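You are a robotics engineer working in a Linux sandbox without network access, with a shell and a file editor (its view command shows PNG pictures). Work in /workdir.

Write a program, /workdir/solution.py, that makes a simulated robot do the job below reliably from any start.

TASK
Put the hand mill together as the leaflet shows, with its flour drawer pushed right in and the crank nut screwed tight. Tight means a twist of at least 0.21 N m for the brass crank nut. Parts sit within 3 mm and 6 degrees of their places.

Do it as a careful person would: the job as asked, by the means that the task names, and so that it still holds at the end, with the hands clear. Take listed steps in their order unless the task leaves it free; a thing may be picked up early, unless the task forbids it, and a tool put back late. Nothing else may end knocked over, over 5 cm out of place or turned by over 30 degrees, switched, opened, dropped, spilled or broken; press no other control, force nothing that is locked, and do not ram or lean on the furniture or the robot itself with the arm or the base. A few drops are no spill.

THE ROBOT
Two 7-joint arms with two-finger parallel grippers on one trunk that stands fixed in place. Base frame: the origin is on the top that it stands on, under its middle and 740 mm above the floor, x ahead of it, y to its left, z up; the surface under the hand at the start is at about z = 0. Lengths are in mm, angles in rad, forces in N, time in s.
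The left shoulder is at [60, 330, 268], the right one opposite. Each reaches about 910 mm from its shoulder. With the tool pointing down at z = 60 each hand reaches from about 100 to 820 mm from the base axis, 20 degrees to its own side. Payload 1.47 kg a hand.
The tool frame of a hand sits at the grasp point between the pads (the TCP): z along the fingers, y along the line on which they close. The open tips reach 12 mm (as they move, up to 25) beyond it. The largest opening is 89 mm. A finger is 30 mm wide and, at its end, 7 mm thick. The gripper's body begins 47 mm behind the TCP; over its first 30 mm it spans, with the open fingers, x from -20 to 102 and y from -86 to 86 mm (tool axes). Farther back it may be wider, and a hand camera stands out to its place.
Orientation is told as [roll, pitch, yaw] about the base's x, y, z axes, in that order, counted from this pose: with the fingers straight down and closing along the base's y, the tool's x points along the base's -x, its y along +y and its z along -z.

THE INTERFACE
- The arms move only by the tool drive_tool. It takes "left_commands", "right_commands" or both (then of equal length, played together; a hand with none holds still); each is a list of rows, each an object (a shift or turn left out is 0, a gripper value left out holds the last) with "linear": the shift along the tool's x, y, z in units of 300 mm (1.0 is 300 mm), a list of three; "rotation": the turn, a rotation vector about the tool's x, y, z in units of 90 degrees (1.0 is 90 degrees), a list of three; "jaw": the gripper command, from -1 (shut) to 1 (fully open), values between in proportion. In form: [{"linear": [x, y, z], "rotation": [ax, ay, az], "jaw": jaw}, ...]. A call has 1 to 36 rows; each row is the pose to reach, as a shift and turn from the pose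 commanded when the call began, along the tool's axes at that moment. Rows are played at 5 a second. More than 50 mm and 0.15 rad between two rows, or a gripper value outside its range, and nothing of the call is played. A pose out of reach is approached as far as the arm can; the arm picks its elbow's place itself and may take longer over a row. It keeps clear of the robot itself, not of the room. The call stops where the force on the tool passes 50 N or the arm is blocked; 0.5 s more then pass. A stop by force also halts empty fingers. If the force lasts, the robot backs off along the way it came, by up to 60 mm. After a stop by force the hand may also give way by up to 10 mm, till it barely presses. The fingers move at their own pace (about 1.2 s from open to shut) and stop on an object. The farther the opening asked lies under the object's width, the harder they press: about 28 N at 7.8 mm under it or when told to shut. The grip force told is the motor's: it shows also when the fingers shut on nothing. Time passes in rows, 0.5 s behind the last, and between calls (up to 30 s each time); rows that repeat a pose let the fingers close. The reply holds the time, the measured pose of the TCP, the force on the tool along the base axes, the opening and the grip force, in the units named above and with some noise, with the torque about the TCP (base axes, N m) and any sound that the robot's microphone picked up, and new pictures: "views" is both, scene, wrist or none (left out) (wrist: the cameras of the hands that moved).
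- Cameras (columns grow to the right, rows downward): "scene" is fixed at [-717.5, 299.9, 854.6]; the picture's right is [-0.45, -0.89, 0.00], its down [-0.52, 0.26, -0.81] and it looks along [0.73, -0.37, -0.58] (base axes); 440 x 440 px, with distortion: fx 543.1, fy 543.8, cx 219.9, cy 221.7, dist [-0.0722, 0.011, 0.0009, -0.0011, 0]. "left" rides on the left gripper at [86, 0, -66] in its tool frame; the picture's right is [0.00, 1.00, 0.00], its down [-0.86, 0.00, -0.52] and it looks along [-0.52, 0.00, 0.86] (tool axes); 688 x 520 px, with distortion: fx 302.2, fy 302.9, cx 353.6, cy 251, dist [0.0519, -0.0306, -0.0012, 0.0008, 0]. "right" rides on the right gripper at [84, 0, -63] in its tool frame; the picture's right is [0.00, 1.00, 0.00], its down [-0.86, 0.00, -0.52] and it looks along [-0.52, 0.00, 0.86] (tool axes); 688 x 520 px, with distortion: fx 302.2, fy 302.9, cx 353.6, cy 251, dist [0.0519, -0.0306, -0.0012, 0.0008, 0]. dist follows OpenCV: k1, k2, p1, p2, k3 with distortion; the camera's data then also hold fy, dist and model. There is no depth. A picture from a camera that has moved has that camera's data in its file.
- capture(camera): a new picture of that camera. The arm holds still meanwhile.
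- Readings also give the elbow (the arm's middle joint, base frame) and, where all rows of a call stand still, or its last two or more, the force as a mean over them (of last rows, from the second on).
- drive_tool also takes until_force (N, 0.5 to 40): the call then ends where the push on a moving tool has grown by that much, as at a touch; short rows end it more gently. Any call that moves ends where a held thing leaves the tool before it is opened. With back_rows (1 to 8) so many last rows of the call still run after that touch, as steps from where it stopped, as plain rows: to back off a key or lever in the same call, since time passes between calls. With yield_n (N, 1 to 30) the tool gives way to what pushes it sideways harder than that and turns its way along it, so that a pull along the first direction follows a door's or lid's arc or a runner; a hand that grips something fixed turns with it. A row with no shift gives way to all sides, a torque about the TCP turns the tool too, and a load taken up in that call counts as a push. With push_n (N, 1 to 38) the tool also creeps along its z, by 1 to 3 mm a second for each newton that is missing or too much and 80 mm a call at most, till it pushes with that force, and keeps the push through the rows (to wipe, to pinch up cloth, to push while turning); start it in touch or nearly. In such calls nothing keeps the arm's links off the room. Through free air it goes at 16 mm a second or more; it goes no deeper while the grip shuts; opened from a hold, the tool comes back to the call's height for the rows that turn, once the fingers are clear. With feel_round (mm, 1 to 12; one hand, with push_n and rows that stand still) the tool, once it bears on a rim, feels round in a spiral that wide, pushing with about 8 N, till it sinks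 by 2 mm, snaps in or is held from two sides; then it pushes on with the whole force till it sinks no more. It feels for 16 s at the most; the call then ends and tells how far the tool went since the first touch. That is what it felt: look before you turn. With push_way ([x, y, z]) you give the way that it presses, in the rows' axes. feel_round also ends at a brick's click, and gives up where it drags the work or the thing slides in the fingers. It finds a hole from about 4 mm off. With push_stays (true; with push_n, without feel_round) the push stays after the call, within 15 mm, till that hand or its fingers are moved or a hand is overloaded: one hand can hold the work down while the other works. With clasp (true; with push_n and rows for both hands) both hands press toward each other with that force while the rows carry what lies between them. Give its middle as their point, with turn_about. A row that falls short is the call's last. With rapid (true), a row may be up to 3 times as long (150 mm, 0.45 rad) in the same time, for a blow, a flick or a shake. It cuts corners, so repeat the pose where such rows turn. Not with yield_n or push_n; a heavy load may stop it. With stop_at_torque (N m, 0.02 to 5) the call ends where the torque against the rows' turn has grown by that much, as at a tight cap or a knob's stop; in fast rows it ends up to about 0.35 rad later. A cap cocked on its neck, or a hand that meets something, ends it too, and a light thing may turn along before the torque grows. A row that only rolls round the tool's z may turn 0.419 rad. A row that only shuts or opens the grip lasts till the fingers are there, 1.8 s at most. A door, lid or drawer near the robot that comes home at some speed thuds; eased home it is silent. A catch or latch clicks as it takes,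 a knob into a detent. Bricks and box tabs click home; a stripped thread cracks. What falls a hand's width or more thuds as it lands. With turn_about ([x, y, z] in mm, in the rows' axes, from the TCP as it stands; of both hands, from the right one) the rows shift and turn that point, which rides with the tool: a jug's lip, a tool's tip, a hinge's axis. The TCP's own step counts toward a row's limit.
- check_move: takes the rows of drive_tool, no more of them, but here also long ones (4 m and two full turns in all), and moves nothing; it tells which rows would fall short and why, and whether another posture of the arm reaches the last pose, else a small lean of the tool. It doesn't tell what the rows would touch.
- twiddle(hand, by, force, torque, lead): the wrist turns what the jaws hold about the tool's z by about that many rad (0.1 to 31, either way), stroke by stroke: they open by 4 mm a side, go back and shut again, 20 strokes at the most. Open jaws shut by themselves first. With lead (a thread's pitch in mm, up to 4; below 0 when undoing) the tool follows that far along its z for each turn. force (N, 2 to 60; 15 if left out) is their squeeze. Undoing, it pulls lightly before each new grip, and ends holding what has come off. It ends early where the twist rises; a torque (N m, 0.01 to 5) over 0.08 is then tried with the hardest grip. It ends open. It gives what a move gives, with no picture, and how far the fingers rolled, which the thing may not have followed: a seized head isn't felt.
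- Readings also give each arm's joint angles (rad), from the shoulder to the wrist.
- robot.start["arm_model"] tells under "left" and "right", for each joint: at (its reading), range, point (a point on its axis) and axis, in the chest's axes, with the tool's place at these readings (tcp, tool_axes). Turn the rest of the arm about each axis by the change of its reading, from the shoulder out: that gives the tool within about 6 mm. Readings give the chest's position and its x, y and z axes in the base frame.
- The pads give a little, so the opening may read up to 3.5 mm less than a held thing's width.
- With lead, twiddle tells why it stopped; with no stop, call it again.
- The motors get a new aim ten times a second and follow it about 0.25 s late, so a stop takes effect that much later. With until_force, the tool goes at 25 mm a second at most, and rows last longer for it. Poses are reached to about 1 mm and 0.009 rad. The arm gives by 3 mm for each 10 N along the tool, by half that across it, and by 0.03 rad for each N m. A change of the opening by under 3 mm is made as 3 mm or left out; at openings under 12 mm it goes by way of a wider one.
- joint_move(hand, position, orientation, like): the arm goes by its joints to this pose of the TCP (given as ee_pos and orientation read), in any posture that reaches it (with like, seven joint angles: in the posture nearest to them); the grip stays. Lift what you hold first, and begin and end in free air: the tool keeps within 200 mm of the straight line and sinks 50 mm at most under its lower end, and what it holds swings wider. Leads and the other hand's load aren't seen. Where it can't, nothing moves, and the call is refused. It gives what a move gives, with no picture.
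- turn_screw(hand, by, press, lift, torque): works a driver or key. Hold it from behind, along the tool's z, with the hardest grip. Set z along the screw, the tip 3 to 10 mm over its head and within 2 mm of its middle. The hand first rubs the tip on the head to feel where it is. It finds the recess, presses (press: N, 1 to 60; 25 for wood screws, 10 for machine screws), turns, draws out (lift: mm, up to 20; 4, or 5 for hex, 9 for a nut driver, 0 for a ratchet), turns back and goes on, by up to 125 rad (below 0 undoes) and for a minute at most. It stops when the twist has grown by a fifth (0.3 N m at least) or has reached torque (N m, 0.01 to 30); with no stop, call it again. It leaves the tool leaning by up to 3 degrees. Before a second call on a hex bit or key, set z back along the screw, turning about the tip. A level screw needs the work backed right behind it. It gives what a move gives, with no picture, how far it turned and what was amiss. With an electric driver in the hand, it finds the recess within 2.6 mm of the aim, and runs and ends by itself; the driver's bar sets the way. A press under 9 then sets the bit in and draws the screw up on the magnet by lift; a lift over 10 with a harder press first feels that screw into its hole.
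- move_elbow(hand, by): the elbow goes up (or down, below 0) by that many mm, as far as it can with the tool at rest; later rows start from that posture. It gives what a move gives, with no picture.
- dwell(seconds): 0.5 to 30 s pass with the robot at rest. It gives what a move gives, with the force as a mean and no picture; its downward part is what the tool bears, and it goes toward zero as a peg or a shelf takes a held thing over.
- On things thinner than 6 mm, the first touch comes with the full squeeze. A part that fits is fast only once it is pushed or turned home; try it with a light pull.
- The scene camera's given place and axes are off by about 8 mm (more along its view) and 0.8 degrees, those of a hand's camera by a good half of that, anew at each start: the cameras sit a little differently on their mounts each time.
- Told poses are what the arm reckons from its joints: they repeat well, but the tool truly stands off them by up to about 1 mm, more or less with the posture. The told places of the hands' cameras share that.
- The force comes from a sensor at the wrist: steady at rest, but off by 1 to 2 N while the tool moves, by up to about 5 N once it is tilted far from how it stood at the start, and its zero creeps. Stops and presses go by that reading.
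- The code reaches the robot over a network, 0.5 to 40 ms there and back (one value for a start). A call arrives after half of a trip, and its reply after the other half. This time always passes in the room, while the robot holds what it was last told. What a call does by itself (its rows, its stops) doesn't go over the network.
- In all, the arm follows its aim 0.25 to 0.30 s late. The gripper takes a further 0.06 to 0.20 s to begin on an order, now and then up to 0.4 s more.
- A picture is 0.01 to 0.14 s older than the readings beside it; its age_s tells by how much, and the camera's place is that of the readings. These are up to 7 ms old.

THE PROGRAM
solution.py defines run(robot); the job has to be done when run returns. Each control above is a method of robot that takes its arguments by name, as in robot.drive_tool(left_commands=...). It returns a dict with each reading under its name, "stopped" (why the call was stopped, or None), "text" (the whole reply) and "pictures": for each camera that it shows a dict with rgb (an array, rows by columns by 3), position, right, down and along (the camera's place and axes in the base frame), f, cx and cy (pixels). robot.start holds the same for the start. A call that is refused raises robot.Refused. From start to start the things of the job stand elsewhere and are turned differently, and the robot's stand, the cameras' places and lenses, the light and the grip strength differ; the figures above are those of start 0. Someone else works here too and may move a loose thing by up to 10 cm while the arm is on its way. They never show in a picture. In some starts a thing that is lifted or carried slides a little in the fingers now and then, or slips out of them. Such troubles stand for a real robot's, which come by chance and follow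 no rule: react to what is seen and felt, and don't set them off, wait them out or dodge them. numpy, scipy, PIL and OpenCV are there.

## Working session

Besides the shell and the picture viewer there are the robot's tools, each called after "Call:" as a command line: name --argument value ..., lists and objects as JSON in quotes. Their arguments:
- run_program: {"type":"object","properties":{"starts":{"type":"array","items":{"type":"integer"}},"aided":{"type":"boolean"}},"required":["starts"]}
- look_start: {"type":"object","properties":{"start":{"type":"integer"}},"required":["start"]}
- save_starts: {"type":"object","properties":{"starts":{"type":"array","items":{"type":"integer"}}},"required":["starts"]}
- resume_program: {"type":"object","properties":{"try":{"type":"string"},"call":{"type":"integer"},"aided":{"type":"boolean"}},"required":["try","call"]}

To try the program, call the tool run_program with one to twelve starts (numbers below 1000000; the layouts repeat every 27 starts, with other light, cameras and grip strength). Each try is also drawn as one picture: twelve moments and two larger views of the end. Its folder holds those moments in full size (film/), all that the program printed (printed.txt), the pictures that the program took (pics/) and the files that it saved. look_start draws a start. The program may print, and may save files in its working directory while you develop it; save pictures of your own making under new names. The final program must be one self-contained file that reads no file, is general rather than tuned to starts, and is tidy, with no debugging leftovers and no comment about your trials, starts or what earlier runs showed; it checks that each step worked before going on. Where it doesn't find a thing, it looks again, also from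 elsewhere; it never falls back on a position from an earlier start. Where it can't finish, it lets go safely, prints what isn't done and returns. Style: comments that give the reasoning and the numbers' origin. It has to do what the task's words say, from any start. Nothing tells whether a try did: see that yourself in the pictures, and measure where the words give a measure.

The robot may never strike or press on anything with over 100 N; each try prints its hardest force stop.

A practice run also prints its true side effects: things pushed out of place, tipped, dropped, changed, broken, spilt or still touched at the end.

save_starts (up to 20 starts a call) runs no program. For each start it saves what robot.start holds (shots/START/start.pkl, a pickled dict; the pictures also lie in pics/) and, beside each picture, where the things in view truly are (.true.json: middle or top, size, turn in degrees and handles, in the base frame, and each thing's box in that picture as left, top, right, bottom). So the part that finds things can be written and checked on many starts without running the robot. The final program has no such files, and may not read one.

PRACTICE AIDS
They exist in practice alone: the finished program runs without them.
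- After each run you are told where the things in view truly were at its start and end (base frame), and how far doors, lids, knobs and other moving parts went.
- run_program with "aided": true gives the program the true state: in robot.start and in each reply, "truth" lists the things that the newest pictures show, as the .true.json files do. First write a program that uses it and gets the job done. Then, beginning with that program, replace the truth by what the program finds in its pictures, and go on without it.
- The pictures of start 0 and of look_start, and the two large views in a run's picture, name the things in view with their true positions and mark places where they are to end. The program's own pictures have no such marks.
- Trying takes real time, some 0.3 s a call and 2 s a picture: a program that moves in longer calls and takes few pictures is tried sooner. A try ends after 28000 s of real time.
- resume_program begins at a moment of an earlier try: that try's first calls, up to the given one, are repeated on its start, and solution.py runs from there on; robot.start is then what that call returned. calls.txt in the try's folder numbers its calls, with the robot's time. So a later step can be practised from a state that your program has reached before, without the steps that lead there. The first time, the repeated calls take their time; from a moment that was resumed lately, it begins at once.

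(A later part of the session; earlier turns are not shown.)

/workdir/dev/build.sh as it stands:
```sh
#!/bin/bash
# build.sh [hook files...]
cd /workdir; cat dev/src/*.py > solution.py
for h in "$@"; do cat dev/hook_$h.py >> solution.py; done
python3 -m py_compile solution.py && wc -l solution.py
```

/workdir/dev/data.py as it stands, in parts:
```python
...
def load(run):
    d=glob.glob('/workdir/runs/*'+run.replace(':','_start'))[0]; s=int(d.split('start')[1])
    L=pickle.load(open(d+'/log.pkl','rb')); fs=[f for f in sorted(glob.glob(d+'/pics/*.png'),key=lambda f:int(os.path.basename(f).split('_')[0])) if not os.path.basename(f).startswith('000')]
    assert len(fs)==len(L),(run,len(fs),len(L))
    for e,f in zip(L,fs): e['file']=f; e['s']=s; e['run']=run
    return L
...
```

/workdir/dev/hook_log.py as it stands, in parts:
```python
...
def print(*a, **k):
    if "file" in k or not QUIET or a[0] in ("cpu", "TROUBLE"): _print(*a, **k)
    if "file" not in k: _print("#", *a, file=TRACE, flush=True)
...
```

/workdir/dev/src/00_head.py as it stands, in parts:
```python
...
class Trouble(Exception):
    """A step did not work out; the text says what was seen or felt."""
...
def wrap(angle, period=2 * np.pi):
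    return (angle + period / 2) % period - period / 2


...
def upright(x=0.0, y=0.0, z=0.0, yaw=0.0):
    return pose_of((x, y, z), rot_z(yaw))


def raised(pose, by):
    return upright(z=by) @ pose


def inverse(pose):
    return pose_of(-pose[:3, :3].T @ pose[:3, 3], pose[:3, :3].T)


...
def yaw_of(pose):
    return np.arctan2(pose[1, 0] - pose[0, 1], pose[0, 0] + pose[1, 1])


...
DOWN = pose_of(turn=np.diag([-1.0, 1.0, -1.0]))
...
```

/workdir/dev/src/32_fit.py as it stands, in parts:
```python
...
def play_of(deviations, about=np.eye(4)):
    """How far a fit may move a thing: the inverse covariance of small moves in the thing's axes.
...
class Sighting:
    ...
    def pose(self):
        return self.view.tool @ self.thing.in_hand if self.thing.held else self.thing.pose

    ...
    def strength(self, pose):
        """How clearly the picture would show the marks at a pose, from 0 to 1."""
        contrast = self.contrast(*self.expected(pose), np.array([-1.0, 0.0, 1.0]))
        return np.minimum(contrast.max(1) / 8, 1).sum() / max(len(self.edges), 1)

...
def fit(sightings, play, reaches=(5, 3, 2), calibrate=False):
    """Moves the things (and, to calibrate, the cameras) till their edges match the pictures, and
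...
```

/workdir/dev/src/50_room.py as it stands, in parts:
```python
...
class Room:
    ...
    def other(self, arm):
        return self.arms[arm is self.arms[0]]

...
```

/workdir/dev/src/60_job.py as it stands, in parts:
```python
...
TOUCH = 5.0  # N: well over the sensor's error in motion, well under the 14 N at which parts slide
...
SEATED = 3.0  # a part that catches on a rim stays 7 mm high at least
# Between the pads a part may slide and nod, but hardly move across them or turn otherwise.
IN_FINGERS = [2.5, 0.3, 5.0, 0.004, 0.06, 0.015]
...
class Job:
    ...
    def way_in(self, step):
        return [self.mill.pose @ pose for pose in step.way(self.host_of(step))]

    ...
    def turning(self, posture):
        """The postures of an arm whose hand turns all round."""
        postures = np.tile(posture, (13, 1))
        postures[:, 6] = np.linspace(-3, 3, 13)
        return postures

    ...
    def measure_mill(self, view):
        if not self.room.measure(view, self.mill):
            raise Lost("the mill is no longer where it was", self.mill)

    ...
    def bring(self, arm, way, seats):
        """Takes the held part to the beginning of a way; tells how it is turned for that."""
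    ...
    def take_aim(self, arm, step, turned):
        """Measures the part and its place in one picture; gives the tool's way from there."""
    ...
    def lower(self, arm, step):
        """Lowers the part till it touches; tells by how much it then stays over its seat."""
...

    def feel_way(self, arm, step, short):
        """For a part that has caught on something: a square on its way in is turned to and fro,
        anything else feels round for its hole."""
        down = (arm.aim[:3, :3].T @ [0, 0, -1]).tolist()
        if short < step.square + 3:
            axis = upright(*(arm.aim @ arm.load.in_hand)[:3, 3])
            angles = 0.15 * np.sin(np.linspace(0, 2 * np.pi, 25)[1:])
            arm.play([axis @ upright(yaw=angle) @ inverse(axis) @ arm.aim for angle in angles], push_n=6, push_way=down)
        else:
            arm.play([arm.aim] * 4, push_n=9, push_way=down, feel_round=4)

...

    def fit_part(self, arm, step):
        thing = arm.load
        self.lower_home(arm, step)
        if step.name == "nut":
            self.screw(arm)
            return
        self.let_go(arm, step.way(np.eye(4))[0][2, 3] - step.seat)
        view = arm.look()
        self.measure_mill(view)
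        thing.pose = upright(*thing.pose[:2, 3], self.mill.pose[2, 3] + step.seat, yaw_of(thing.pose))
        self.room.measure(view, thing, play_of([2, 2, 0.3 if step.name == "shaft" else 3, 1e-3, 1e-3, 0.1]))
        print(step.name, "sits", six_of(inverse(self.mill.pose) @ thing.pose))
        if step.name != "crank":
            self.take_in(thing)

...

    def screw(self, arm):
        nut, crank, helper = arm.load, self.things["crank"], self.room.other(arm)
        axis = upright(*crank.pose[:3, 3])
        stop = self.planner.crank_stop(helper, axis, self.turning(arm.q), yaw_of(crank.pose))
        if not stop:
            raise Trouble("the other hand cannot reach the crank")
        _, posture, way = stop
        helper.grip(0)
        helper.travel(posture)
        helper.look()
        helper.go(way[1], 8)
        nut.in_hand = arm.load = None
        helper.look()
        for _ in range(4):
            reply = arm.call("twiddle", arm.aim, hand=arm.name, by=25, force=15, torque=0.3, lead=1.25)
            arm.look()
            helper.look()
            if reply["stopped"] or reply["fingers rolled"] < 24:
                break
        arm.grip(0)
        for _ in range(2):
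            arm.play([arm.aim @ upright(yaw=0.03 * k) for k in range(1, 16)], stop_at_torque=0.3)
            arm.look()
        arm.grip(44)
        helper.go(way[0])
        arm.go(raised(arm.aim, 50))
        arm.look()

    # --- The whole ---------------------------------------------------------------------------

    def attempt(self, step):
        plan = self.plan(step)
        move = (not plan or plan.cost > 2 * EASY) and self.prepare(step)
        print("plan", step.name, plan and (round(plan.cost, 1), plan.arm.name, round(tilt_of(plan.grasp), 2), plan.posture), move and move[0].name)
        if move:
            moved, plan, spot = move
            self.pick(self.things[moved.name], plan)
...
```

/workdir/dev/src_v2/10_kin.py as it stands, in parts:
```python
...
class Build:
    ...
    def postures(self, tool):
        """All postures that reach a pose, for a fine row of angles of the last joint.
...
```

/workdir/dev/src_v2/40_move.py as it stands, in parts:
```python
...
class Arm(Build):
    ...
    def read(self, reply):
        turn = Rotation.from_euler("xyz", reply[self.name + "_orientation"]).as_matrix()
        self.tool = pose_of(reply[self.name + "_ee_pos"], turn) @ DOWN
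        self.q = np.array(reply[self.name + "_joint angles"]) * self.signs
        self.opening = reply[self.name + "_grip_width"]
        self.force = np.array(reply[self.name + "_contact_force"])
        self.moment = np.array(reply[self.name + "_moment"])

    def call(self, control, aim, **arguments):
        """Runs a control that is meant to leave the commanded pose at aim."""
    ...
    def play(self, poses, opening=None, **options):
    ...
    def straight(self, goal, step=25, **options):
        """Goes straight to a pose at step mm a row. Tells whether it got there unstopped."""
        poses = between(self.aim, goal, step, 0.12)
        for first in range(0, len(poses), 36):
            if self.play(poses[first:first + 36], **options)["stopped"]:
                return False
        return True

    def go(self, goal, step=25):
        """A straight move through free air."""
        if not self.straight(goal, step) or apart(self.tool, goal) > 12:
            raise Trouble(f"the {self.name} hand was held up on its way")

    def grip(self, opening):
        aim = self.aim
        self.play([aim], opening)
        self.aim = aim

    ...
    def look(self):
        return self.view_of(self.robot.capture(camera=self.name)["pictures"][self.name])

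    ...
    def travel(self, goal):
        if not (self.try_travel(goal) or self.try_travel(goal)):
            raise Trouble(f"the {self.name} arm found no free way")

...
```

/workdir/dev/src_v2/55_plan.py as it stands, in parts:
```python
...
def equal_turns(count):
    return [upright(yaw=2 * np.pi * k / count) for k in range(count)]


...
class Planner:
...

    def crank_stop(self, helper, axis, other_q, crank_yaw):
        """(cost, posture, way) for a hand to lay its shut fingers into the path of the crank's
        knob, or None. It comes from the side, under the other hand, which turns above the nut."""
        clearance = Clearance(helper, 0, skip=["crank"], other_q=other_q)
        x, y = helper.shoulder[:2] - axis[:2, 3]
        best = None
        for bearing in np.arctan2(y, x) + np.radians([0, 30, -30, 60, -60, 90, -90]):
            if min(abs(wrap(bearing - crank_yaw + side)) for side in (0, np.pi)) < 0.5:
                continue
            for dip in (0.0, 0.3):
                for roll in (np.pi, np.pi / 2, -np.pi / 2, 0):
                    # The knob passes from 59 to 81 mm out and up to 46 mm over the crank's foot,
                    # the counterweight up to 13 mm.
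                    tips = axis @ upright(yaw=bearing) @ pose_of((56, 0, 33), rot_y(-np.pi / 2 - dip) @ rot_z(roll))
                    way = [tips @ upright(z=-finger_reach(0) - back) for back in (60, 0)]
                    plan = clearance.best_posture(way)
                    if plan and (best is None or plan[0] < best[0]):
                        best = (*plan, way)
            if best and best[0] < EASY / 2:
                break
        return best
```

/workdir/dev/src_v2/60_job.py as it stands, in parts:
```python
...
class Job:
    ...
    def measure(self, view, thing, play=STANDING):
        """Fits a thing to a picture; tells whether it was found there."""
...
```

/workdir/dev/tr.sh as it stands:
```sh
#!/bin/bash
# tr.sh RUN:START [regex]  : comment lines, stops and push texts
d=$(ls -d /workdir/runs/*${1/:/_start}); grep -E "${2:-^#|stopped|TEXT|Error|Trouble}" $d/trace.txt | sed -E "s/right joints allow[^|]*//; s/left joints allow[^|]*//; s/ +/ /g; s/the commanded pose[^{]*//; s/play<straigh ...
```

```bash
cd /workdir; dev/tr.sh 015:9 '^#|TEXT|Error|Trouble|held thing' 150 | grep -v "measure base" | cut -c1-130 | head -90; echo; tail -32 runs/015_start9/trace.txt | grep -v "^#" | sed -E "s/right joints allow[^|]*//; s/left joints allow[^|]*//; s/ +/ /g" | cut -c1-520; echo; dev/tr.sh 015:16 'held thing|TILT' 330
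```

```text
# missing: []
# plan drawer (np.float64(1.1), 'left', np.float64(0.0), array([-1.33, 0.23, 0.04, 2.12, -0.01, 0.79, 1.3 ])) False
# measure drawer 73 0.99 [ 1.53 -1.11 -0.95 -0. 0. 0. ]
27 t=41.8 l go<pick 11 aim [ 197.6 -143.4 110. ] off [ 0.2 -0.1 25.5] [ 5. -2. 2.] F [ 0.1 -0.1 -0.4] M [0. 0.01 0. ] w 40.8 stopp
# TROUBLE drawer the part slipped out of the fingers
# missing: []
# plan drawer (np.float64(1.6), 'left', np.float64(0.0), array([-1.23, 0.26, -0.06, 2.08, 0.02, 0.81, 1.3 ])) False
# measure drawer 73 0.95 [ 0.42 0.39 -1.2 -0. 0. -0. ]
# measure drawer held 57 0.96 [-0.31 0.05 0.81 0. -0. 0. ]
# measure drawer held 57 0.82 [ 0.05 -0.07 0.18 -0. -0. -0. ]
# apron -0.3426848634329076
# pushed 3.2502781461325245
# measure drawer 18 0.67 [-0. 1.11 0.08 -0. -0. 0. ]
# drawer sits [ -0.01 -70.43 14.91 -0. 0. -0. ]
# plan bed stone (np.float64(3.5), 'right', np.float64(0.0), array([-0.23, 0.29, 0.04, 2.03, -0.01, 0.82, -0.08])) False
# measure bed stone 91 0.9 [-1.73 -0.82 -0.26 0. -0. -0. ]
# measure bed stone held 79 0.91 [ 0.47 0.9 -0.14 0. 0. -0. ]
# measure bed stone held 79 0.96 [ 0.01 -0.01 0. -0. -0. 0. ]
# measure bed stone held 77 0.97 [ 0.15 0.04 -0.12 -0. 0. 0. ]
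# bed stone short 15.9 16.0 [ 1.8 1.8 -2.4]
 TEXT t: 137.1 | 
# measure bed stone held 58 0.89 [-0.42 -0.04 -1.03 0. -0.01 -0.01]
# bed stone short 4.4 5.4 [ 0.8 -0.1 0. ]
# measure bed stone held 78 0.97 [-0.36 0.01 0.28 -0. -0. -0.02]
# measure bed stone held 58 0.88 [ 0.73 0.05 -0.59 0. 0. -0.01]
# bed stone short 0.2 0.8 [-0.5 -0.4 0.9]
# measure bed stone 71 0.96 [-0.1 0.71 0.98 0. -0. 0.01]
# bed stone sits [-0.09 0.5 62.98 -0. 0. -3.12]
# plan runner stone (np.float64(1.3), 'left', np.float64(0.0), array([-0.81, 0.49, -0.01, 1.73, 0. , 0.92, 0.38])) False
# measure runner stone 102 0.94 [-0.54 1.43 -0.82 -0. -0. 0.01]
104 t=181.4 l go<pick 11 aim [457.7 -94.7 110. ] off [ 0.2 0.2 32.7] [ 2. 4. -2.] F [0.6 0.2 0.1] M [-0.01 0.08 0. ] w 15.7 stoppe
# TROUBLE runner stone the part slipped out of the fingers
# missing: []
# plan runner stone (np.float64(1.3), 'left', np.float64(0.0), array([-0.78, 0.5 , -0.04, 1.72, 0.03, 0.93, -0.04])) False
# measure runner stone 102 0.99 [ 1.76 1.02 -0.75 -0. -0. -0.01]
# measure runner stone held 82 0.91 [ 0.27 0.1 0.65 0. -0. 0. ]
# measure runner stone held 81 0.83 [ 0.07 -0.01 -0. 0. 0. 0. ]
# measure runner stone held 81 0.8 [-0.01 0. -0.01 0. -0. 0. ]
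# runner stone short 0.0 0.0 [ 0. 0.5 -1.6]
# measure runner stone 98 0.74 [-0.05 0.13 -0.07 -0. 0. 0. ]
# runner stone sits [-0.47 0.06 85.93 -0. 0. -0.39]
# plan casing (np.float64(1.1), 'left', np.float64(0.0), array([-0.77, -0.04, -0.1 , 2.46, -0.01, 0.72, -0.88])) False
# measure casing 93 0.98 [ 1.62 -0.85 0.22 0. -0. 0.06]
# measure casing held 69 0.87 [-0.51 0.07 0.73 -0. -0. 0. ]
# measure casing held 70 0.79 [0.23 0.03 0.93 0. 0. 0. ]
# measure casing held 58 0.5 [-0.72 -0.21 -2.01 -0. -0.01 0. ]
# casing short 3.9 5.9 [ 1.4 0.8 -1.1]
# measure casing held 70 0.68 [0.3 0.09 1.9 0. 0.03 0. ]
# measure casing held 54 0.75 [-0.43 0.03 0.04 -0. 0.01 0. ]
# casing short 4.4 4.4 [ 0. 1. -0.6]
 TEXT t: 264.0 | | the left tool went since the first touch: [-0.4, 0.0, -6.1] | stopped in row 4 (left hand): it sank and bears a
# measure casing held 55 0.76 [-0.86 -0.08 -1.69 -0. -0.01 0. ]
# casing short -2.1 -0.4 [0. 1. 3.6]
# measure casing 87 0.97 [-0.13 0.22 -0.49 -0. -0. -0. ]
# casing sits [ 0.99 -0.38 61.51 -0. 0. 1.22]
# plan cover (np.float64(2.0), 'left', np.float64(0.0), array([-1.6 , -0.1 , 0.18, 2.53, 0.03, 0.71, -0.31])) False
# measure cover 106 0.96 [-1.94 -0.11 -0.14 0. -0. 0.25]
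# measure cover held 78 0.86 [-0.34 0.08 1.01 0. -0.01 -0. ]
# measure cover held 78 0.81 [ 0.05 -0.02 -0.03 -0. -0. -0. ]
# measure cover held 78 0.91 [ 0.18 -0.02 -0.19 0. 0. 0. ]
# cover short -0.6 -0.4 [ 0. -0.1 0.6]
# measure cover 106 0.91 [ 0.11 -0.04 -0.1 0. 0. 0. ]
# cover sits [ 1.12 -0.63 120.9 -0. -0. -1.92]
# plan hopper (np.float64(1.1), 'right', np.float64(0.0), array([ 0.2 , 0.28, 0.03, 2.01, -0.01, 0.86, -0.04])) False
# measure hopper 150 0.54 [ 1.07 0.16 -0.01 0. -0. 0.29]
# measure hopper held 117 0.86 [ 0.42 0.82 -0.65 0. -0. -0. ]
# measure hopper held 115 0.91 [ 0.02 0.04 -0.01 0. -0. 0. ]
# measure hopper held 116 0.91 [ 0.22 -0.01 -0.04 -0. 0. -0. ]
# hopper short 0.2 0.3 [ 0.8 -1.4 0.4]
# measure hopper 138 0.99 [-0.21 -0.08 0.43 -0. 0. -0. ]
# hopper sits [ 1.02 -0.91 134.43 0. -0. 2.79]
# plan shaft (np.float64(1.3), 'right', np.float64(0.0), array([ 0.07, 0.87, -0.05, 0.87, 0.04, 1.41, -0.15])) False
# measure holder 46 0.78 [ 0.93 -1.21 -0.56 0. 0. 0. ]
# measure shaft held 16 1.0 [ 0.02 0.66 2.39 0. -0. 0. ]
# measure shaft held 16 1.0 [ 0.09 0.11 -0.08 0. -0. -0. ]
# measure shaft held 16 0.94 [ 0.11 0. 0.35 0. -0. -0. ]
# shaft short 11.1 10.8 [-0.4 -0.5 0. ]
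 TEXT t: 371.7 | 
# measure shaft held 16 1.0 [ 0.1 0.05 -0.26 0. -0. -0. ]
# shaft short -2.2 -1.9 [-0.3 -0.2 1.1]
# measure shaft 16 0.81 [-0.67 1.59 -0. -0. -0. -0. ]
# shaft sits [ -0.06 -1.27 110. 0.02 -0. 2.74]
# plan crank (np.float64(2.0), 'right', np.float64(0.0), array([ 1.12, 0.37, -0.01, 1.92, 0. , 0.86, 0.46])) False
# measure crank 112 0.93 [ 0.43 0.26 0.84 0. 0. -0.01]
# measure crank held 78 0.88 [ 0.11 0.81 -1.18 0. -0.01 0. ]
# measure crank held 77 0.83 [ 0.04 0.01 -0.07 0. 0. -0. ]
# measure shaft 11 1.0 [-0.11 0.15 -0. -0. 0. 0. ]
# measure crank held 62 0.82 [ 0.01 0.02 -0.16 0. -0. 0. ]
# crank short 1.0 1.2 [-0.1 -0.2 1.3]
# measure crank 98 0.58 [1.55 0.88 4.19 0. 0. 0. ]

234 t=410.3 r leg<<genexpr><try_travel<travel 0 aim [ 709.8 -431.1 110. ] off [-0.4 0.4 0.3] [-0. -5. -3.] F [-0.2 -0.3 0.7] M [ 0.04 -0.05 0. ] w 44.0 
236 t=411.1 r play<straight<go<pick 1 aim [ 710.4 -432.1 110. ] off [-0.5 0.4 -0.1] [-2. -2. -5.] F [ 0. -0.1 0.5] M [0.02 0.01 0.01] w 44.0 
237 t=415.9 r play<straight<pick<attempt 21 {'until_force': 5.0} aim [ 710.4 -432.1 27.7] off [-0.1 0.4 -0.4] [-2. -2. -5.] F [-0.1 -0.3 0.1] M [ 0.05 -0.02 0.01] w 44.0 
238 t=417.3 r play<grip<pick<attempt 1 aim [ 710.4 -432.1 27.7] off [-0.2 0.3 -0.1] [-2. -2. 0.] F [-0.2 -0.3 0.2] M [ 0.08 -0.03 0.01] w 29.6 
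239 t=420.1 r play<straight<go<pick 11 aim [ 710.4 -432.1 110. ] off [-0.2 -0.5 0.1] [-2. -2. 0.] F [-0.3 0. -0.9] M [ 0.01 -0.02 0. ] w 29.6 
241 t=422.8 r leg<leg<<genexpr><try_travel 0 aim [ 527.5 -300.5 305.2] off [ 0.3 0.4 -0. ] [ 1. -2. 2.] F [-0.2 0.3 -0.5] M [-0.04 -0.02 0. ] w 29.6 
242 t=425.2 r leg<leg<<genexpr><try_travel 0 aim [ 286.8 -261.8 320.3] off [0.2 0.5 0.3] [ 1. -3. 4.] F [ 0.1 0. -0.3] M [0.01 0.02 0. ] w 29.6 
244 t=427.0 r play<straight<go<lower_home 5 aim [ 286.6 -261.2 286.2] off [ 0.7 0.2 -0.1] [ 1. -4. 4.] F [-0.1 0.1 -0.1] M [-0.01 -0.02 0.01] w 29.6 
245 t=430.3 r play<straight<lower<lower_home 13 {'until_force': 5.0} aim [ 286.6 -261.2 271.1] off [ 0.7 0.1 -4.3] [-1. -4. 4.] F [-0.4 -0.7 0.5] M [-0.03 -0.04 0.01] w 29.1 stopped in row 13 (right hand): touch 
247 t=433.1 l play<grip<screw<fit_part 1 aim [-39.1 602.5 335. ] off [-0.4 -1. 0.5] [-2. 3. 2.] F [-0.1 0.2 -0.2] M [-0.02 0. -0.02] w 0.0 
248 t=434.9 l leg<<genexpr><try_travel<travel 0 aim [103.2 476.3 407.2] off [-0.6 0.4 -0.2] [ 2. 2. -3.] F [-0.6 -0.1 -0.1] M [ 0.01 -0.09 0. ] w 0.0 
249 t=436.3 l leg<leg<<genexpr><try_travel 0 aim [268.4 443.2 579.8] off [ 0.3 -0.2 -0.3] [ 3. -2. 2.] F [-0.6 -0.2 0.1] M [ 0.02 -0.04 -0.1 ] w 0.0 
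250 t=437.7 l leg<leg<<genexpr><try_travel 0 aim [249.3 318.9 809. ] off [-0.4 -0. -0.5] [-2. 0. -0.] F [ 0.2 -0.1 -0.1] M [-0.02 0.01 -0.12] w 0.0 
251 t=439.4 l leg<leg<<genexpr><try_travel 0 aim [392.6 25.7 615.6] off [-0.1 0.2 0.1] [ 0. 3. -1.] F [ 0.6 -0.2 -0.3] M [-0.01 -0.04 -0.05] w 0.0 
252 t=441.0 l leg<leg<<genexpr><try_travel 0 aim [ 239. -133.5 290.7] off [ 0.4 -0.4 -0.3] [-1. -1. -4.] F [0.3 0.1 0. ] M [ 0.02 -0.01 0.01] w 0.0 
254 t=443.2 l play<straight<go<screw 8 aim [ 259.6 -187. 272.9] off [0.1 0.3 0.2] [ 1. -0. -3.] F [ 0.7 -0.6 -0.5] M [-0.01 -0.02 -0.03] w 0.0 
256 t=508.6 r screw<fit_part<attempt 0 {'by': 25, 'force': 15, 'torque': 0.3, 'lead': 1.25} aim [ 287.4 -261.3 275.4] off [-0.3 1. 3.6] [ -6. 6. -3140.] F [ 0. -0.2 0.4] M [0.04 0. 0. ] w 44.0 {'fingers rolled': 18.85, 'strokes': 7}
 TEXT t: 508.6 | fingers rolled: 18.85 | strokes: 7
259 t=510.1 r play<grip<screw<fit_part 1 aim [ 287.1 -262.3 271.8] off [0. 0. 0.] [0. 0. 0.] F [-0.1 -0.3 0.7] M [0.06 0.01 0. ] w 28.8 
260 t=513.7 r play<screw<fit_part<attempt 15 {'stop_at_torque': 0.3} aim [ 287.1 -262.3 271.8] off [0.2 0.1 0. ] [ 2. -4. 2.] F [-0.2 0.1 0.3] M [ 0.05 -0.01 0.02] w 28.8 
262 t=514.8 r play<screw<fit_part<attempt 15 {'stop_at_torque': 0.3} aim [ 287.1 -262.3 271.8] off [0.3 0.1 0. ] [ 3. -5. -448.] F [-0.1 0.2 0.4] M [-0.01 0. 0.02] w 28.8 {'right hand out of reach, approached as far as the arm can': "row 2 (row 2: the arm would meet the robot's body; short by 0.0 mm and 0.052 rad)"}
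264 t=516.0 r play<grip<screw<fit_part 1 aim [ 287. -262. 271.8] off [-0. -0. 0.1] [0. 0. 0.] F [0.1 0.1 0.4] M [-0.01 0.03 0. ] w 44.0 
265 t=517.2 l play<straight<go<screw 3 aim [ 239. -133.5 290.7] off [-0.1 0.1 -0.2] [-0. -0. -2.] F [ 0.6 -0.3 -0.4] M [-0.02 -0.04 -0.03] w 0.0 
266 t=518.1 r play<straight<go<screw 2 aim [ 287. -262. 321.8] off [-0.1 -0.2 -0.2] [-2. -2. -0.] F [-0.3 -0.3 0.8] M [ 0.04 -0.05 0. ] w 44.0 

111 t=184.2 l leg<<genexpr><try_travel<bring 0 aim [393.9 48.7 208. ] off [0.2 0.7 0.6] [ 2. -2. 0.] F [0.3 0.3 0.3] M [-0.05 0.04 0. ] w 48.1 stopped (left hand): the held thing left the tool; {'heard': 'thud'}
# TILTED {'name': 'stone casing', 'centre': [342.0, -49.0, 42.0], 'size': [83.0, 83.0, 66.0], 'yaw': -61.0, 'tilt': 90, 'foot_top_z': [-11.0, 95.0]}
 if t['tilt'] > 8: print('TILTED', t); raise RuntimeError('tilted')
```

```bash
cd /workdir; sed -n 250,260p runs/015_start9/calls.txt | cut -c1-160; cat > solution.py <<'E'
import numpy as np
def short(r):
    keep=[l for l in r["text"].splitlines() if not l.startswith(("left_","chest","truth","left joints","right joints","right_elbow","right_grasp"))]
    return " | ".join(keep)[:900]
def tr(robot):
    r=robot.capture(camera="left")
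    print("   ",[(t["name"][-5:],t["centre"],t["yaw"]) for t in r["truth"] if "nut" in t["name"] or "crank" in t["name"] or "base" in t["name"]])
def run(robot):
    tr(robot)
    for k in range(5):
        r=robot.twiddle(hand="right",by=31,force=15,torque=0.3,lead=1.25)
        print(short(r)); tr(robot)
        if r["stopped"]: break
    r=robot.twiddle(hand="right",by=7,force=60,torque=0.3,lead=1.25)
    print(short(r)); tr(robot)
    r=robot.twiddle(hand="right",by=7,force=60,torque=0.3)
    print(short(r)); tr(robot)
E
```

```text
250 437.7 s joint_move
251 439.4 s joint_move
252 441.0 s joint_move
253 441.1 s capture
254 443.2 s drive_tool
255 443.3 s capture
256 508.6 s twiddle
257 508.7 s capture
258 508.7 s capture
259 510.1 s drive_tool
260 513.7 s drive_tool
```

Call:
resume_program --try "015_start9" --call 255 --aided true

```text
start 9: the program ran to its end; ended at 656 s after 11 calls; force stops 0; side effects: quern crank is still touched; picture: runs/016_start9/film.png
truly, at the start (base frame, mm): hand mill base middle [299.0, -250.0, 49.0], turned 135.0 degrees; flour drawer middle [198.0, -143.0, 20.0], turned -58.0 degrees; grey bed stone middle [566.0, -430.0, 12.0], turned 84.0 degrees; beige runner stone middle [458.0, -95.0, 20.0], turned 157.0 degrees; stone casing middle [320.0, 22.0, 33.0], turned -45.0 degrees; mill cover middle [117.0, -49.0, 14.0], turned 48.0 degrees; blue hopper middle [563.0, -215.0, 30.0], turned -41.0 degrees; drive shaft middle [743.0, -299.0, 80.0], turned -57.0 degrees; mill crank middle [304.0, 154.0, 23.0], turned 37.0 degrees; brass crank nut middle [710.0, -432.0, 9.0], turned -179.0 degrees; mill leaflet middle [628.0, 38.0, 133.0], turned -46.0 degrees; shaft holder middle [743.0, -299.0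, 20.0], turned -57.0 degrees
truly, at the end (base frame, mm): hand mill base middle [299.0, -250.0, 49.0], turned 135.0 degrees; flour drawer middle [321.0, -229.0, 35.0], turned 135.0 degrees; beige runner stone middle [285.0, -264.0, 106.0], turned -151.0 degrees; stone casing middle [285.0, -264.0, 95.0], turned -139.0 degrees; mill cover middle [284.0, -264.0, 135.0], turned 25.0 degrees; blue hopper middle [283.0, -264.0, 165.0], turned -59.0 degrees; drive shaft middle [281.0, -264.0, 182.0], turned 30.0 degrees; mill crank middle [275.0, -261.0, 251.0], turned 120.0 degrees; brass crank nut middle [278.0, -264.0, 248.0], turned -168.0 degrees
| right_orientation: [0.006, 0.005, -0.017] | right_contact_force: [-0.4, 0.0, 0.3] | right_mean force: [-0.22, -0.42, 0.24] | right_moment: [0.01, -0.05, 0.0] | right_grip_width: 44.5 | right_joint angles: [-0.679, -1.126, 0.597, 2.552, 0.536, 1.635, 2.8] | fingers rolled: 18.85 | strokes: 7
    [(' base', [299.0, -250.0, 49.0], 135.0), ('crank', [293.0, -261.0, 251.0], 17.0), ('k nut', [287.0, -263.0, 252.0], 180.0)]
t: 571.3 | right_ee_pos: [286.7, -260.5, 270.8] | right_orientation: [0.005, 0.007, -0.03] | right_contact_force: [0.3, -0.2, 0.0] | right_mean force: [0.11, -0.27, 0.08] | right_moment: [0.05, 0.05, 0.0] | right_grip_width: 44.5 | right_joint angles: [-0.679, -1.129, 0.6, 2.555, 0.539, 1.635, 2.81] | fingers rolled: 15.708 | strokes: 6
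    [(' base', [299.0, -250.0, 49.0], 135.0), ('crank', [291.0, -261.0, 251.0], 16.0), ('k nut', [287.0, -263.0, 249.0], -1.0)]
t: 621.1 | right_ee_pos: [283.2, -261.4, 270.3] | right_orientation: [-0.007, -0.002, 0.609] | right_contact_force: [0.1, 0.3, 0.1] | right_mean force: [0.03, 0.18, 0.01] | right_moment: [-0.03, 0.02, 0.0] | right_grip_width: 44.8 | right_joint angles: [-0.482, -1.059, 0.506, 2.587, 0.435, 1.548, 2.309] | fingers rolled: 9.146 | strokes: 5 | stopped: the twist at the wrist rose to the torque asked for
    [(' base', [299.0, -250.0, 49.0], 135.0), ('crank', [276.0, -263.0, 251.0], 121.0), ('k nut', [279.0, -266.0, 248.0], -168.0)]
t: 638.6 | right_ee_pos: [281.1, -261.4, 271.0] | right_orientation: [-0.012, 0.0, 0.613] | right_contact_force: [-0.1, 0.2, 0.2] | right_mean force: [-0.27, -0.06, 0.24] | right_moment: [-0.02, -0.01, 0.0] | right_grip_width: 44.5 | right_joint angles: [-0.471, -1.066, 0.503, 2.588, 0.428, 1.553, 2.314] | fingers rolled: 0.838 | strokes: 2 | stopped: the twist at the wrist rose to the torque asked for
    [(' base', [299.0, -250.0, 49.0], 135.0), ('crank', [276.0, -262.0, 251.0], 121.0), ('k nut', [279.0, -265.0, 248.0], -168.0)]
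t: 655.9 | right_ee_pos: [279.2, -261.8, 271.8] | right_orientation: [-0.017, 0.005, 0.636] | right_contact_force: [0.0, -0.3, 0.3] | right_mean force: [-0.31, -0.25, 0.12] | right_moment: [0.05, 0.01, 0.0] | right_grip_width: 44.5 | right_joint angles: [-0.459, -1.068, 0.497, 2.588, 0.417, 1.553, 2.302] | fingers rolled: 0.838 | strokes: 2 | stopped: the twist at the wrist rose to the torque asked for
    [(' base', [299.0, -250.0, 49.0], 135.0), ('crank', [275.0, -261.0, 251.0], 120.0), ('k nut', [278.0, -264.0, 248.0], -168.0)]
```

```bash
cd /workdir; cat > solution.py <<'E'
import numpy as np
def short(r):
    keep=[l for l in r["text"].splitlines() if not l.startswith(("left_e","left_o","left_j","left_g","left_m","chest","truth","left joints","right joints","right_elbow","right_grasp","right_joint","right_mean","t:"))]
    return " | ".join(keep).replace("right_","")[:420]
def tr(robot):
    r=robot.capture(camera="left")
    print("   ",[(t["name"][-5:],t["centre"],t["yaw"],t["tilt"]) for t in r["truth"] if "nut" in t["name"] or "crank" in t["name"] or "hopper" in t["name"]])
def roll(robot,by,step,**k):
    n=int(abs(by)/step)+1
    r=robot.drive_tool(right_commands=[{"rotation":[0,0,by*(i+1)/n/(np.pi/2)]} for i in range(n)],**k); return r
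def run(robot):
    for k in range(5):
        r=robot.twiddle(hand="right",by=31,force=15,lead=1.25)
        print(short(r)); tr(robot)
        if r["stopped"]: break
    roll(robot,-2.0,0.3)
    for k in range(3):
        robot.drive_tool(right_commands=[{"jaw":-1}])
        r=roll(robot,1.4,0.04,stop_at_torque=0.3); print(short(r)); tr(robot)
        r=robot.dwell(seconds=0.6); print("  dwell",short(r))
        robot.drive_tool(right_commands=[{"jaw":0}]); tr(robot)
        roll(robot,-0.7,0.3)
    r=robot.drive_tool(left_commands=[{"linear":[0,0,-0.03*k]} for k in range(1,8)]); tr(robot)
    robot.drive_tool(right_commands=[{"jaw":-1}])
    r=roll(robot,1.5,0.1,stop_at_torque=0.2); print(short(r)); tr(robot)
    robot.drive_tool(right_commands=[{"jaw":0}]); tr(robot)
E
```

```text
(no output)
```

Call:
resume_program --try "015_start9" --call 255 --aided true

```text
start 9: the program ran to its end; ended at 673 s after 35 calls; force stops 0; side effects: none; picture: runs/017_start9/film.png
truly, at the start (base frame, mm): hand mill base middle [299.0, -250.0, 49.0], turned 135.0 degrees; flour drawer middle [198.0, -143.0, 20.0], turned -58.0 degrees; grey bed stone middle [566.0, -430.0, 12.0], turned 84.0 degrees; beige runner stone middle [458.0, -95.0, 20.0], turned 157.0 degrees; stone casing middle [320.0, 22.0, 33.0], turned -45.0 degrees; mill cover middle [117.0, -49.0, 14.0], turned 48.0 degrees; blue hopper middle [563.0, -215.0, 30.0], turned -41.0 degrees; drive shaft middle [743.0, -299.0, 80.0], turned -57.0 degrees; mill crank middle [304.0, 154.0, 23.0], turned 37.0 degrees; brass crank nut middle [710.0, -432.0, 9.0], turned -179.0 degrees; mill leaflet middle [628.0, 38.0, 133.0], turned -46.0 degrees; shaft holder middle [743.0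, -299.0, 20.0], turned -57.0 degrees
truly, at the end (base frame, mm): hand mill base middle [299.0, -250.0, 49.0], turned 135.0 degrees; flour drawer middle [321.0, -229.0, 35.0], turned 135.0 degrees; beige runner stone middle [285.0, -264.0, 106.0], turned 126.0 degrees; stone casing middle [285.0, -264.0, 95.0], turned -139.0 degrees; mill cover middle [284.0, -264.0, 135.0], turned 24.0 degrees; blue hopper middle [285.0, -264.0, 164.0], turned -59.0 degrees; drive shaft middle [285.0, -264.0, 182.0], turned -54.0 degrees; mill crank middle [288.0, -261.0, 251.0], turned 37.0 degrees; brass crank nut middle [285.0, -264.0, 248.0], turned 108.0 degrees
orce: [0.5, 0.1, 0.3] | ee_pos: [279.1, -261.6, 270.6] | orientation: [-0.005, -0.002, -2.504] | contact_force: [1.0, -2.1, 0.5] | moment: [-0.26, -0.18, 0.04] | grip_width: 29.1
    [('opper', [283.0, -263.0, 165.0], -57.0, 3), ('crank', [275.0, -260.0, 251.0], 118.0, 3), ('k nut', [277.0, -263.0, 248.0], -171.0, 3)]
left_contact_force: [0.8, -0.2, 0.2] | ee_pos: [278.7, -261.7, 270.6] | orientation: [-0.003, 0.002, -1.991] | contact_force: [0.7, -1.0, 0.1] | moment: [-0.13, -0.15, 0.04] | grip_width: 29.6 | stopped in row 6 (right hand): the torque grew by the amount asked; the commanded pose is now the measured one
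    [('opper', [283.0, -264.0, 165.0], -58.0, 3), ('crank', [276.0, -260.0, 251.0], 116.0, 3), ('k nut', [278.0, -264.0, 248.0], -173.0, 3)]
  dwell left_contact_force: [1.1, -0.1, 0.1] | ee_pos: [278.7, -261.8, 270.4] | orientation: [0.002, 0.002, -1.99] | contact_force: [1.0, -1.6, 0.0] | moment: [-0.16, -0.27, 0.05] | grip_width: 29.1
    [('opper', [283.0, -264.0, 165.0], -58.0, 1), ('crank', [278.0, -261.0, 251.0], 118.0, 2), ('k nut', [281.0, -265.0, 248.0], -170.0, 2)]
left_contact_force: [0.7, -0.2, 0.2] | ee_pos: [278.2, -261.5, 271.0] | orientation: [0.0, 0.007, -1.503] | contact_force: [0.1, 0.0, 0.4] | moment: [-0.02, -0.05, 0.06] | grip_width: 29.6 | stopped in row 7 (right hand): the torque grew by the amount asked; the commanded pose is now the measured one
    [('opper', [283.0, -264.0, 165.0], -58.0, 3), ('crank', [276.0, -261.0, 251.0], 115.0, 3), ('k nut', [278.0, -264.0, 248.0], -174.0, 3)]
  dwell left_contact_force: [0.4, -0.5, 0.0] | ee_pos: [278.3, -261.4, 271.0] | orientation: [0.0, 0.007, -1.503] | contact_force: [0.2, 0.1, 0.4] | moment: [-0.01, -0.07, 0.03] | grip_width: 29.6
    [('opper', [284.0, -264.0, 164.0], -58.0, 0), ('crank', [280.0, -261.0, 251.0], 118.0, 1), ('k nut', [283.0, -264.0, 248.0], -171.0, 1)]
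    [('opper', [284.0, -264.0, 164.0], -58.0, 0), ('crank', [281.0, -261.0, 251.0], 118.0, 1), ('k nut', [283.0, -264.0, 248.0], -170.0, 1)]
left_contact_force: [0.5, -0.2, -0.1] | ee_pos: [278.6, -261.6, 271.3] | orientation: [0.001, 0.005, -2.301] | contact_force: [2.8, -0.9, 0.2] | moment: [-0.13, -0.33, 0.06] | grip_width: 29.1
    [('opper', [281.0, -265.0, 166.0], -59.0, 4), ('crank', [278.0, -264.0, 251.0], 36.0, 5), ('k nut', [275.0, -266.0, 249.0], 107.0, 5)]
    [('opper', [285.0, -264.0, 164.0], -59.0, 0), ('crank', [288.0, -261.0, 251.0], 37.0, 0), ('k nut', [285.0, -264.0, 248.0], 108.0, 0)]
```

```bash
cd /workdir; head -12 runs/017_start9/printed.txt | cut -c1-420
```

```text
left_contact_force: [0.2, 0.2, -0.4] | ee_pos: [288.4, -261.9, 271.9] | orientation: [0.007, 0.003, -0.007] | contact_force: [-0.4, -0.1, 0.1] | moment: [0.02, -0.05, 0.0] | grip_width: 44.0 | fingers rolled: 18.85 | strokes: 7
    [('opper', [286.0, -263.0, 164.0], -54.0, 0), ('crank', [293.0, -261.0, 251.0], 17.0, 5), ('k nut', [287.0, -263.0, 252.0], -180.0, 1)]
left_contact_force: [0.5, -0.4, -0.4] | ee_pos: [286.9, -260.4, 270.5] | orientation: [0.009, 0.004, -0.019] | contact_force: [0.0, 0.0, 0.3] | moment: [0.02, 0.01, 0.0] | grip_width: 43.2 | fingers rolled: 15.708 | strokes: 6
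    [('opper', [286.0, -263.0, 164.0], -53.0, 0), ('crank', [292.0, -261.0, 251.0], 16.0, 3), ('k nut', [287.0, -263.0, 249.0], -1.0, 1)]
left_contact_force: [0.5, 0.1, -0.1] | ee_pos: [279.4, -260.9, 270.4] | orientation: [0.002, -0.017, 2.198] | contact_force: [-0.3, 0.2, 0.5] | moment: [-0.02, -0.05, 0.0] | grip_width: 44.0 | fingers rolled: 10.332 | strokes: 7 | stopped: it turns too hard, or the strokes slip, at about 0.37 N m
    [('opper', [284.0, -264.0, 164.0], -57.0, 0), ('crank', [280.0, -261.0, 251.0], 125.0, 1), ('k nut', [283.0, -264.0, 248.0], -164.0, 1)]
left_contact_force: [0.5, 0.2, 0.3] | ee_pos: [279.2, -261.5, 270.8] | orientation: [-0.007, -0.002, -2.506] | contact_force: [1.2, -0.9, 0.1] | moment: [-0.32, -0.17, 0.05] | grip_width: 29.6 | stopped in row 12 (right hand): the torque grew by the amount asked; the commanded pose is now the measured one
    [('opper', [282.0, -264.0, 166.0], -57.0, 3), ('crank', [275.0, -260.0, 251.0], 118.0, 4), ('k nut', [277.0, -264.0, 248.0], -171.0, 3)]
  dwell left_contact_force: [0.5, 0.1, 0.3] | ee_pos: [279.1, -261.6, 270.6] | orientation: [-0.005, -0.002, -2.504] | contact_force: [1.0, -2.1, 0.5] | moment: [-0.26, -0.18, 0.04] | grip_width: 29.1
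    [('opper', [283.0, -263.0, 165.0], -57.0, 3), ('crank', [275.0, -260.0, 251.0], 118.0, 3), ('k nut', [277.0, -263.0, 248.0], -171.0, 3)]
left_contact_force: [0.8, -0.2, 0.2] | ee_pos: [278.7, -261.7, 270.6] | orientation: [-0.003, 0.002, -1.991] | contact_force: [0.7, -1.0, 0.1] | moment: [-0.13, -0.15, 0.04] | grip_width: 29.6 | stopped in row 6 (right hand): the torque grew by the amount asked; the commanded pose is now the measured one
    [('opper', [283.0, -264.0, 165.0], -58.0, 3), ('crank', [276.0, -260.0, 251.0], 116.0, 3), ('k nut', [278.0, -264.0, 248.0], -173.0, 3)]
```

```bash
cd /workdir/dev; python3 - <<'E'
s=open('src/60_job.py').read()
a=s.index("    def feel_way("); b=s.index("    def fit_part(")
s=s[:a]+'''    def coax(self, arm, step, short):
        """Helps on a part that has stopped short of its seat."""
        push = {"push_way": (arm.aim[:3, :3].T @ [0, 0, -1]).tolist()}
        if short > step.entry - step.seat - 2:
            # It stands on the rim.
            arm.play([arm.aim] * 4, push_n=9, feel_round=4, **push)
        elif abs(short - step.square) < 3:
            # Its square is turned off the socket.
            axis = upright(*(arm.aim @ arm.load.in_hand)[:3, 3])
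            angles = 0.12 * np.sin(np.linspace(0, 2 * np.pi, 17)[1:])
            arm.play([axis @ upright(yaw=angle) @ inverse(axis) @ arm.aim for angle in angles], push_n=5, **push)
        else:
            # It rubs on one side of a close fit.
            arm.play([arm.aim] * 10, push_n=8, yield_n=2, **push)

    def lower_home(self, arm, step):
        """Brings the held part to its seat; where it catches, lifts it and takes aim anew."""
        turned = self.bring(arm, self.way_in(step), step.seats)
        for attempt in range(4):
            above, home = self.take_aim(arm, step, turned)
            arm.go(raised(home, step.entry - step.seat + 4), 8)
            # On the rim, a second look comes before feeling round.
            last, short = np.inf if attempt else step.entry - step.seat, self.lower(arm, step)
            while SEATED < short < last - 2:
                self.coax(arm, step, short)
                last, short = short, self.lower(arm, step)
            if short <= SEATED:
                return
            arm.go(raised(arm.aim, above[2, 3] - arm.aim[2, 3]), 6)
        raise Trouble(f"the {step.name} does not go in")

'''+s[b:]
s=s.replace('''        if step.name == "nut":
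            self.screw(arm)
            return
''','''        if step.name == "nut":
            self.fit_nut(arm)
            return
''')
s=s.replace("self.room.measure(view, thing, play_of([2, 2, 0.3 if step.name == \"shaft\" else 3, 1e-3, 1e-3, 0.1]))",
"""rocks = 0.06 if step.name == "crank" else 1e-3
        self.room.measure(view, thing, play_of([2, 2, 0.3 if step.name == "shaft" else 3, rocks, rocks, 0.1]))""")
a=s.index("    def screw(self"); b=s.index("    # --- The whole")
s=s[:a]+'''    # --- The nut -----------------------------------------------------------------------------

    def look_at_nut(self, arm, wrist):
        """Measures nut and crank from above, with the last joint at this angle. Tells how far
        the nut stands over its seat."""
        nut, crank = self.things["nut"], self.things["crank"]
        for other_angle in (0, 1.5, -1.5):
            arm.travel(np.r_[self.over_nut[:6], np.clip(wrist + other_angle, -2.9, 2.9)])
            view = arm.look()
            self.measure_mill(view)
            # The crank may have turned along to anywhere, so it hides nothing as yet.
            crank.pose, yaw = None, yaw_of(crank.pose)
            found = self.room.measure(view, nut, play_of([3, 3, 3, 0.01, 0.01, 1e-3]),
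                                      [upright(z=z) for z in np.arange(-9, 9, 0.5)])
            crank.pose = upright(*nut.pose[:2, 3], self.mill.pose[2, 3] + 228, yaw)
            if found and self.find_crank_turn(view):
                if other_angle:
                    arm.travel(np.r_[self.over_nut[:6], wrist])
                return nut.pose[2, 3] - self.mill.pose[2, 3] - NUT_DOWN
        raise Trouble("the nut and the crank cannot be made out")

    def find_crank_turn(self, view):
        crank = self.things["crank"]
        before, options = crank.pose, []
        for turned in equal_turns(12):
            crank.pose = before @ turned
            sighting = self.room.sighting(view, crank)
            poses = [crank.pose @ upright(yaw=yaw) for yaw in np.radians(np.arange(-15, 15))]
            options += [(sighting.strength(pose) * len(sighting.edges) ** 0.5, pose) for pose in poses if len(sighting.edges)]
        crank.pose = max(options, key=lambda option: option[0], default=(0, before))[1]
        return self.room.measure(view, crank, play_of([1, 1, 1, 0.04, 0.04, 0.1]))

    def on_nut(self, arm):
        """Lowers the open fingers round the nut."""
        x, y, z = self.things["nut"].pose[:3, 3]
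        tool = upright(x, y, z, yaw_of(arm.aim @ self.grip.tool(0, 0))) @ self.grip.tool(0, 0)
        arm.go(raised(tool, 22), 10)
        if not arm.straight(tool, 3, until_force=TOUCH):
            raise Trouble("the fingers met something beside the nut")

    def off_nut(self, arm):
        arm.grip(self.grip.opening)
        arm.go(raised(arm.aim, 45), 12)

    def turn_nut(self, arm, by, per_row, torque):
        """One clockwise stroke; tells whether the twist rose to the torque."""
        self.on_nut(arm)
        arm.grip(0)
        if abs(arm.opening - self.grip.width) > 3.5:
            raise Trouble("the fingers did not close on the nut")
        angles = np.linspace(0, by, int(by / per_row) + 2)[1:]
        reply = arm.play([arm.aim @ upright(yaw=angle) for angle in angles], stop_at_torque=torque)
        self.off_nut(arm)
        return "torque" in (reply["stopped"] or "")

    def run_nut_down(self, arm):
        """Once the nut is down, it only takes the crank round with it, which does no harm."""
        nut, to_go = self.things["nut"], 247 - NUT_DOWN
        for _ in range(4):
            angle = 2 * np.pi * (to_go / PITCH + 0.7)
            for _ in range(4):
                reply = arm.call("twiddle", arm.aim, hand=arm.name, by=min(angle, 31), torque=0.15, lead=PITCH)
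                arm.aim = arm.tool
                angle -= reply["fingers rolled"]
                if reply["stopped"] or angle < 1:
                    break
            nut.pose = upright(*arm.tool[:2, 3], self.mill.pose[2, 3] + NUT_DOWN)
            self.off_nut(arm)
            to_go = self.look_at_nut(arm, 0)
            print("to go", to_go)
            if to_go < 1.5:
                return
            self.on_nut(arm)
        raise Trouble("the nut does not run down its thread")

    def turn_crank_to(self, arm, yaw):
        """By the nut, and clockwise only, which cannot loosen it."""
        for _ in range(5):
            by = (yaw_of(self.things["crank"].pose) - yaw + 0.06) % (2 * np.pi) - 0.06
            print("crank to turn", by)
            if by < 0.05:
                return
            by = min(by - 0.01, 3.3)
            self.look_at_nut(arm, -by / 2)
            self.turn_nut(arm, by, 0.12, 0.2)
            self.look_at_nut(arm, by / 2)
        raise Trouble("the crank does not turn")

    def tighten(self, arm):
        """Crank, shaft and runner turn at 0.07 N m, so the other hand has to stop the crank."""
        crank, helper = self.things["crank"], self.room.other(arm)
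        stop = self.planner.crank_stop(helper, upright(*crank.pose[:3, 3]), self.turning(self.over_nut))
        if not stop:
            raise Trouble("the other hand cannot reach the crank")
        _, posture, way, bearing = stop
        self.turn_crank_to(arm, bearing + 0.7)
        helper.grip(0)
        helper.travel(posture)
        helper.go(way[1], 8)
        tight = False
        for torque in (0.3, 0.3, 0.3, 0.24, 0.24):
            # The stop pushes the crank sideways; the pads take that best when they face that way.
            facing = arm.q[6] + yaw_of(arm.tool @ DOWN) - bearing - 0.4
            self.look_at_nut(arm, wrap(facing + 0.5, np.pi) - 0.5)
            tight = self.turn_nut(arm, 1.2, 0.035, torque)
            if tight:
                break
        helper.go(way[0], 12)
        helper.travel(helper.home)
        if not tight:
            raise Trouble("the nut is down, but could not be tightened")

    def fit_nut(self, arm):
        nut = arm.load
        options = arm.postures(raised(arm.tool, 38))
        self.over_nut = options[cdist([arm.q], options).argmin()]
        nut.in_hand = arm.load = None
        self.run_nut_down(arm)
        self.tighten(arm)
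        self.look_at_nut(arm, arm.q[6])
        self.turn_crank_to(arm, yaw_of(self.mill.pose))
        arm.travel(arm.home)

'''+s[b:]
s=s.replace("# Between the pads","PITCH = 1.25  # of the nut's thread\nNUT_DOWN = 239.5  # the height of its foot on the crank's hub\n# Between the pads")
open('src/60_job.py','w').write(s)
s=open('src/55_plan.py').read()
s=s.replace("def crank_stop(self, helper, axis, other_q, crank_yaw):","def crank_stop(self, helper, axis, other_q):").replace("(cost, posture, way) for a hand","(cost, posture, way, bearing) for a hand")
s=s.replace('''            if min(abs(wrap(bearing - crank_yaw + side)) for side in (0, np.pi)) < 0.5:
                continue
''','').replace("best = (*plan, way)","best = (*plan, way, bearing)")
s=s.replace('skip=["crank"], other_q=other_q','skip=["crank", "nut"], other_q=other_q')
open('src/55_plan.py','w').write(s)
E
./build.sh log aid
```

```text
1880 solution.py
```

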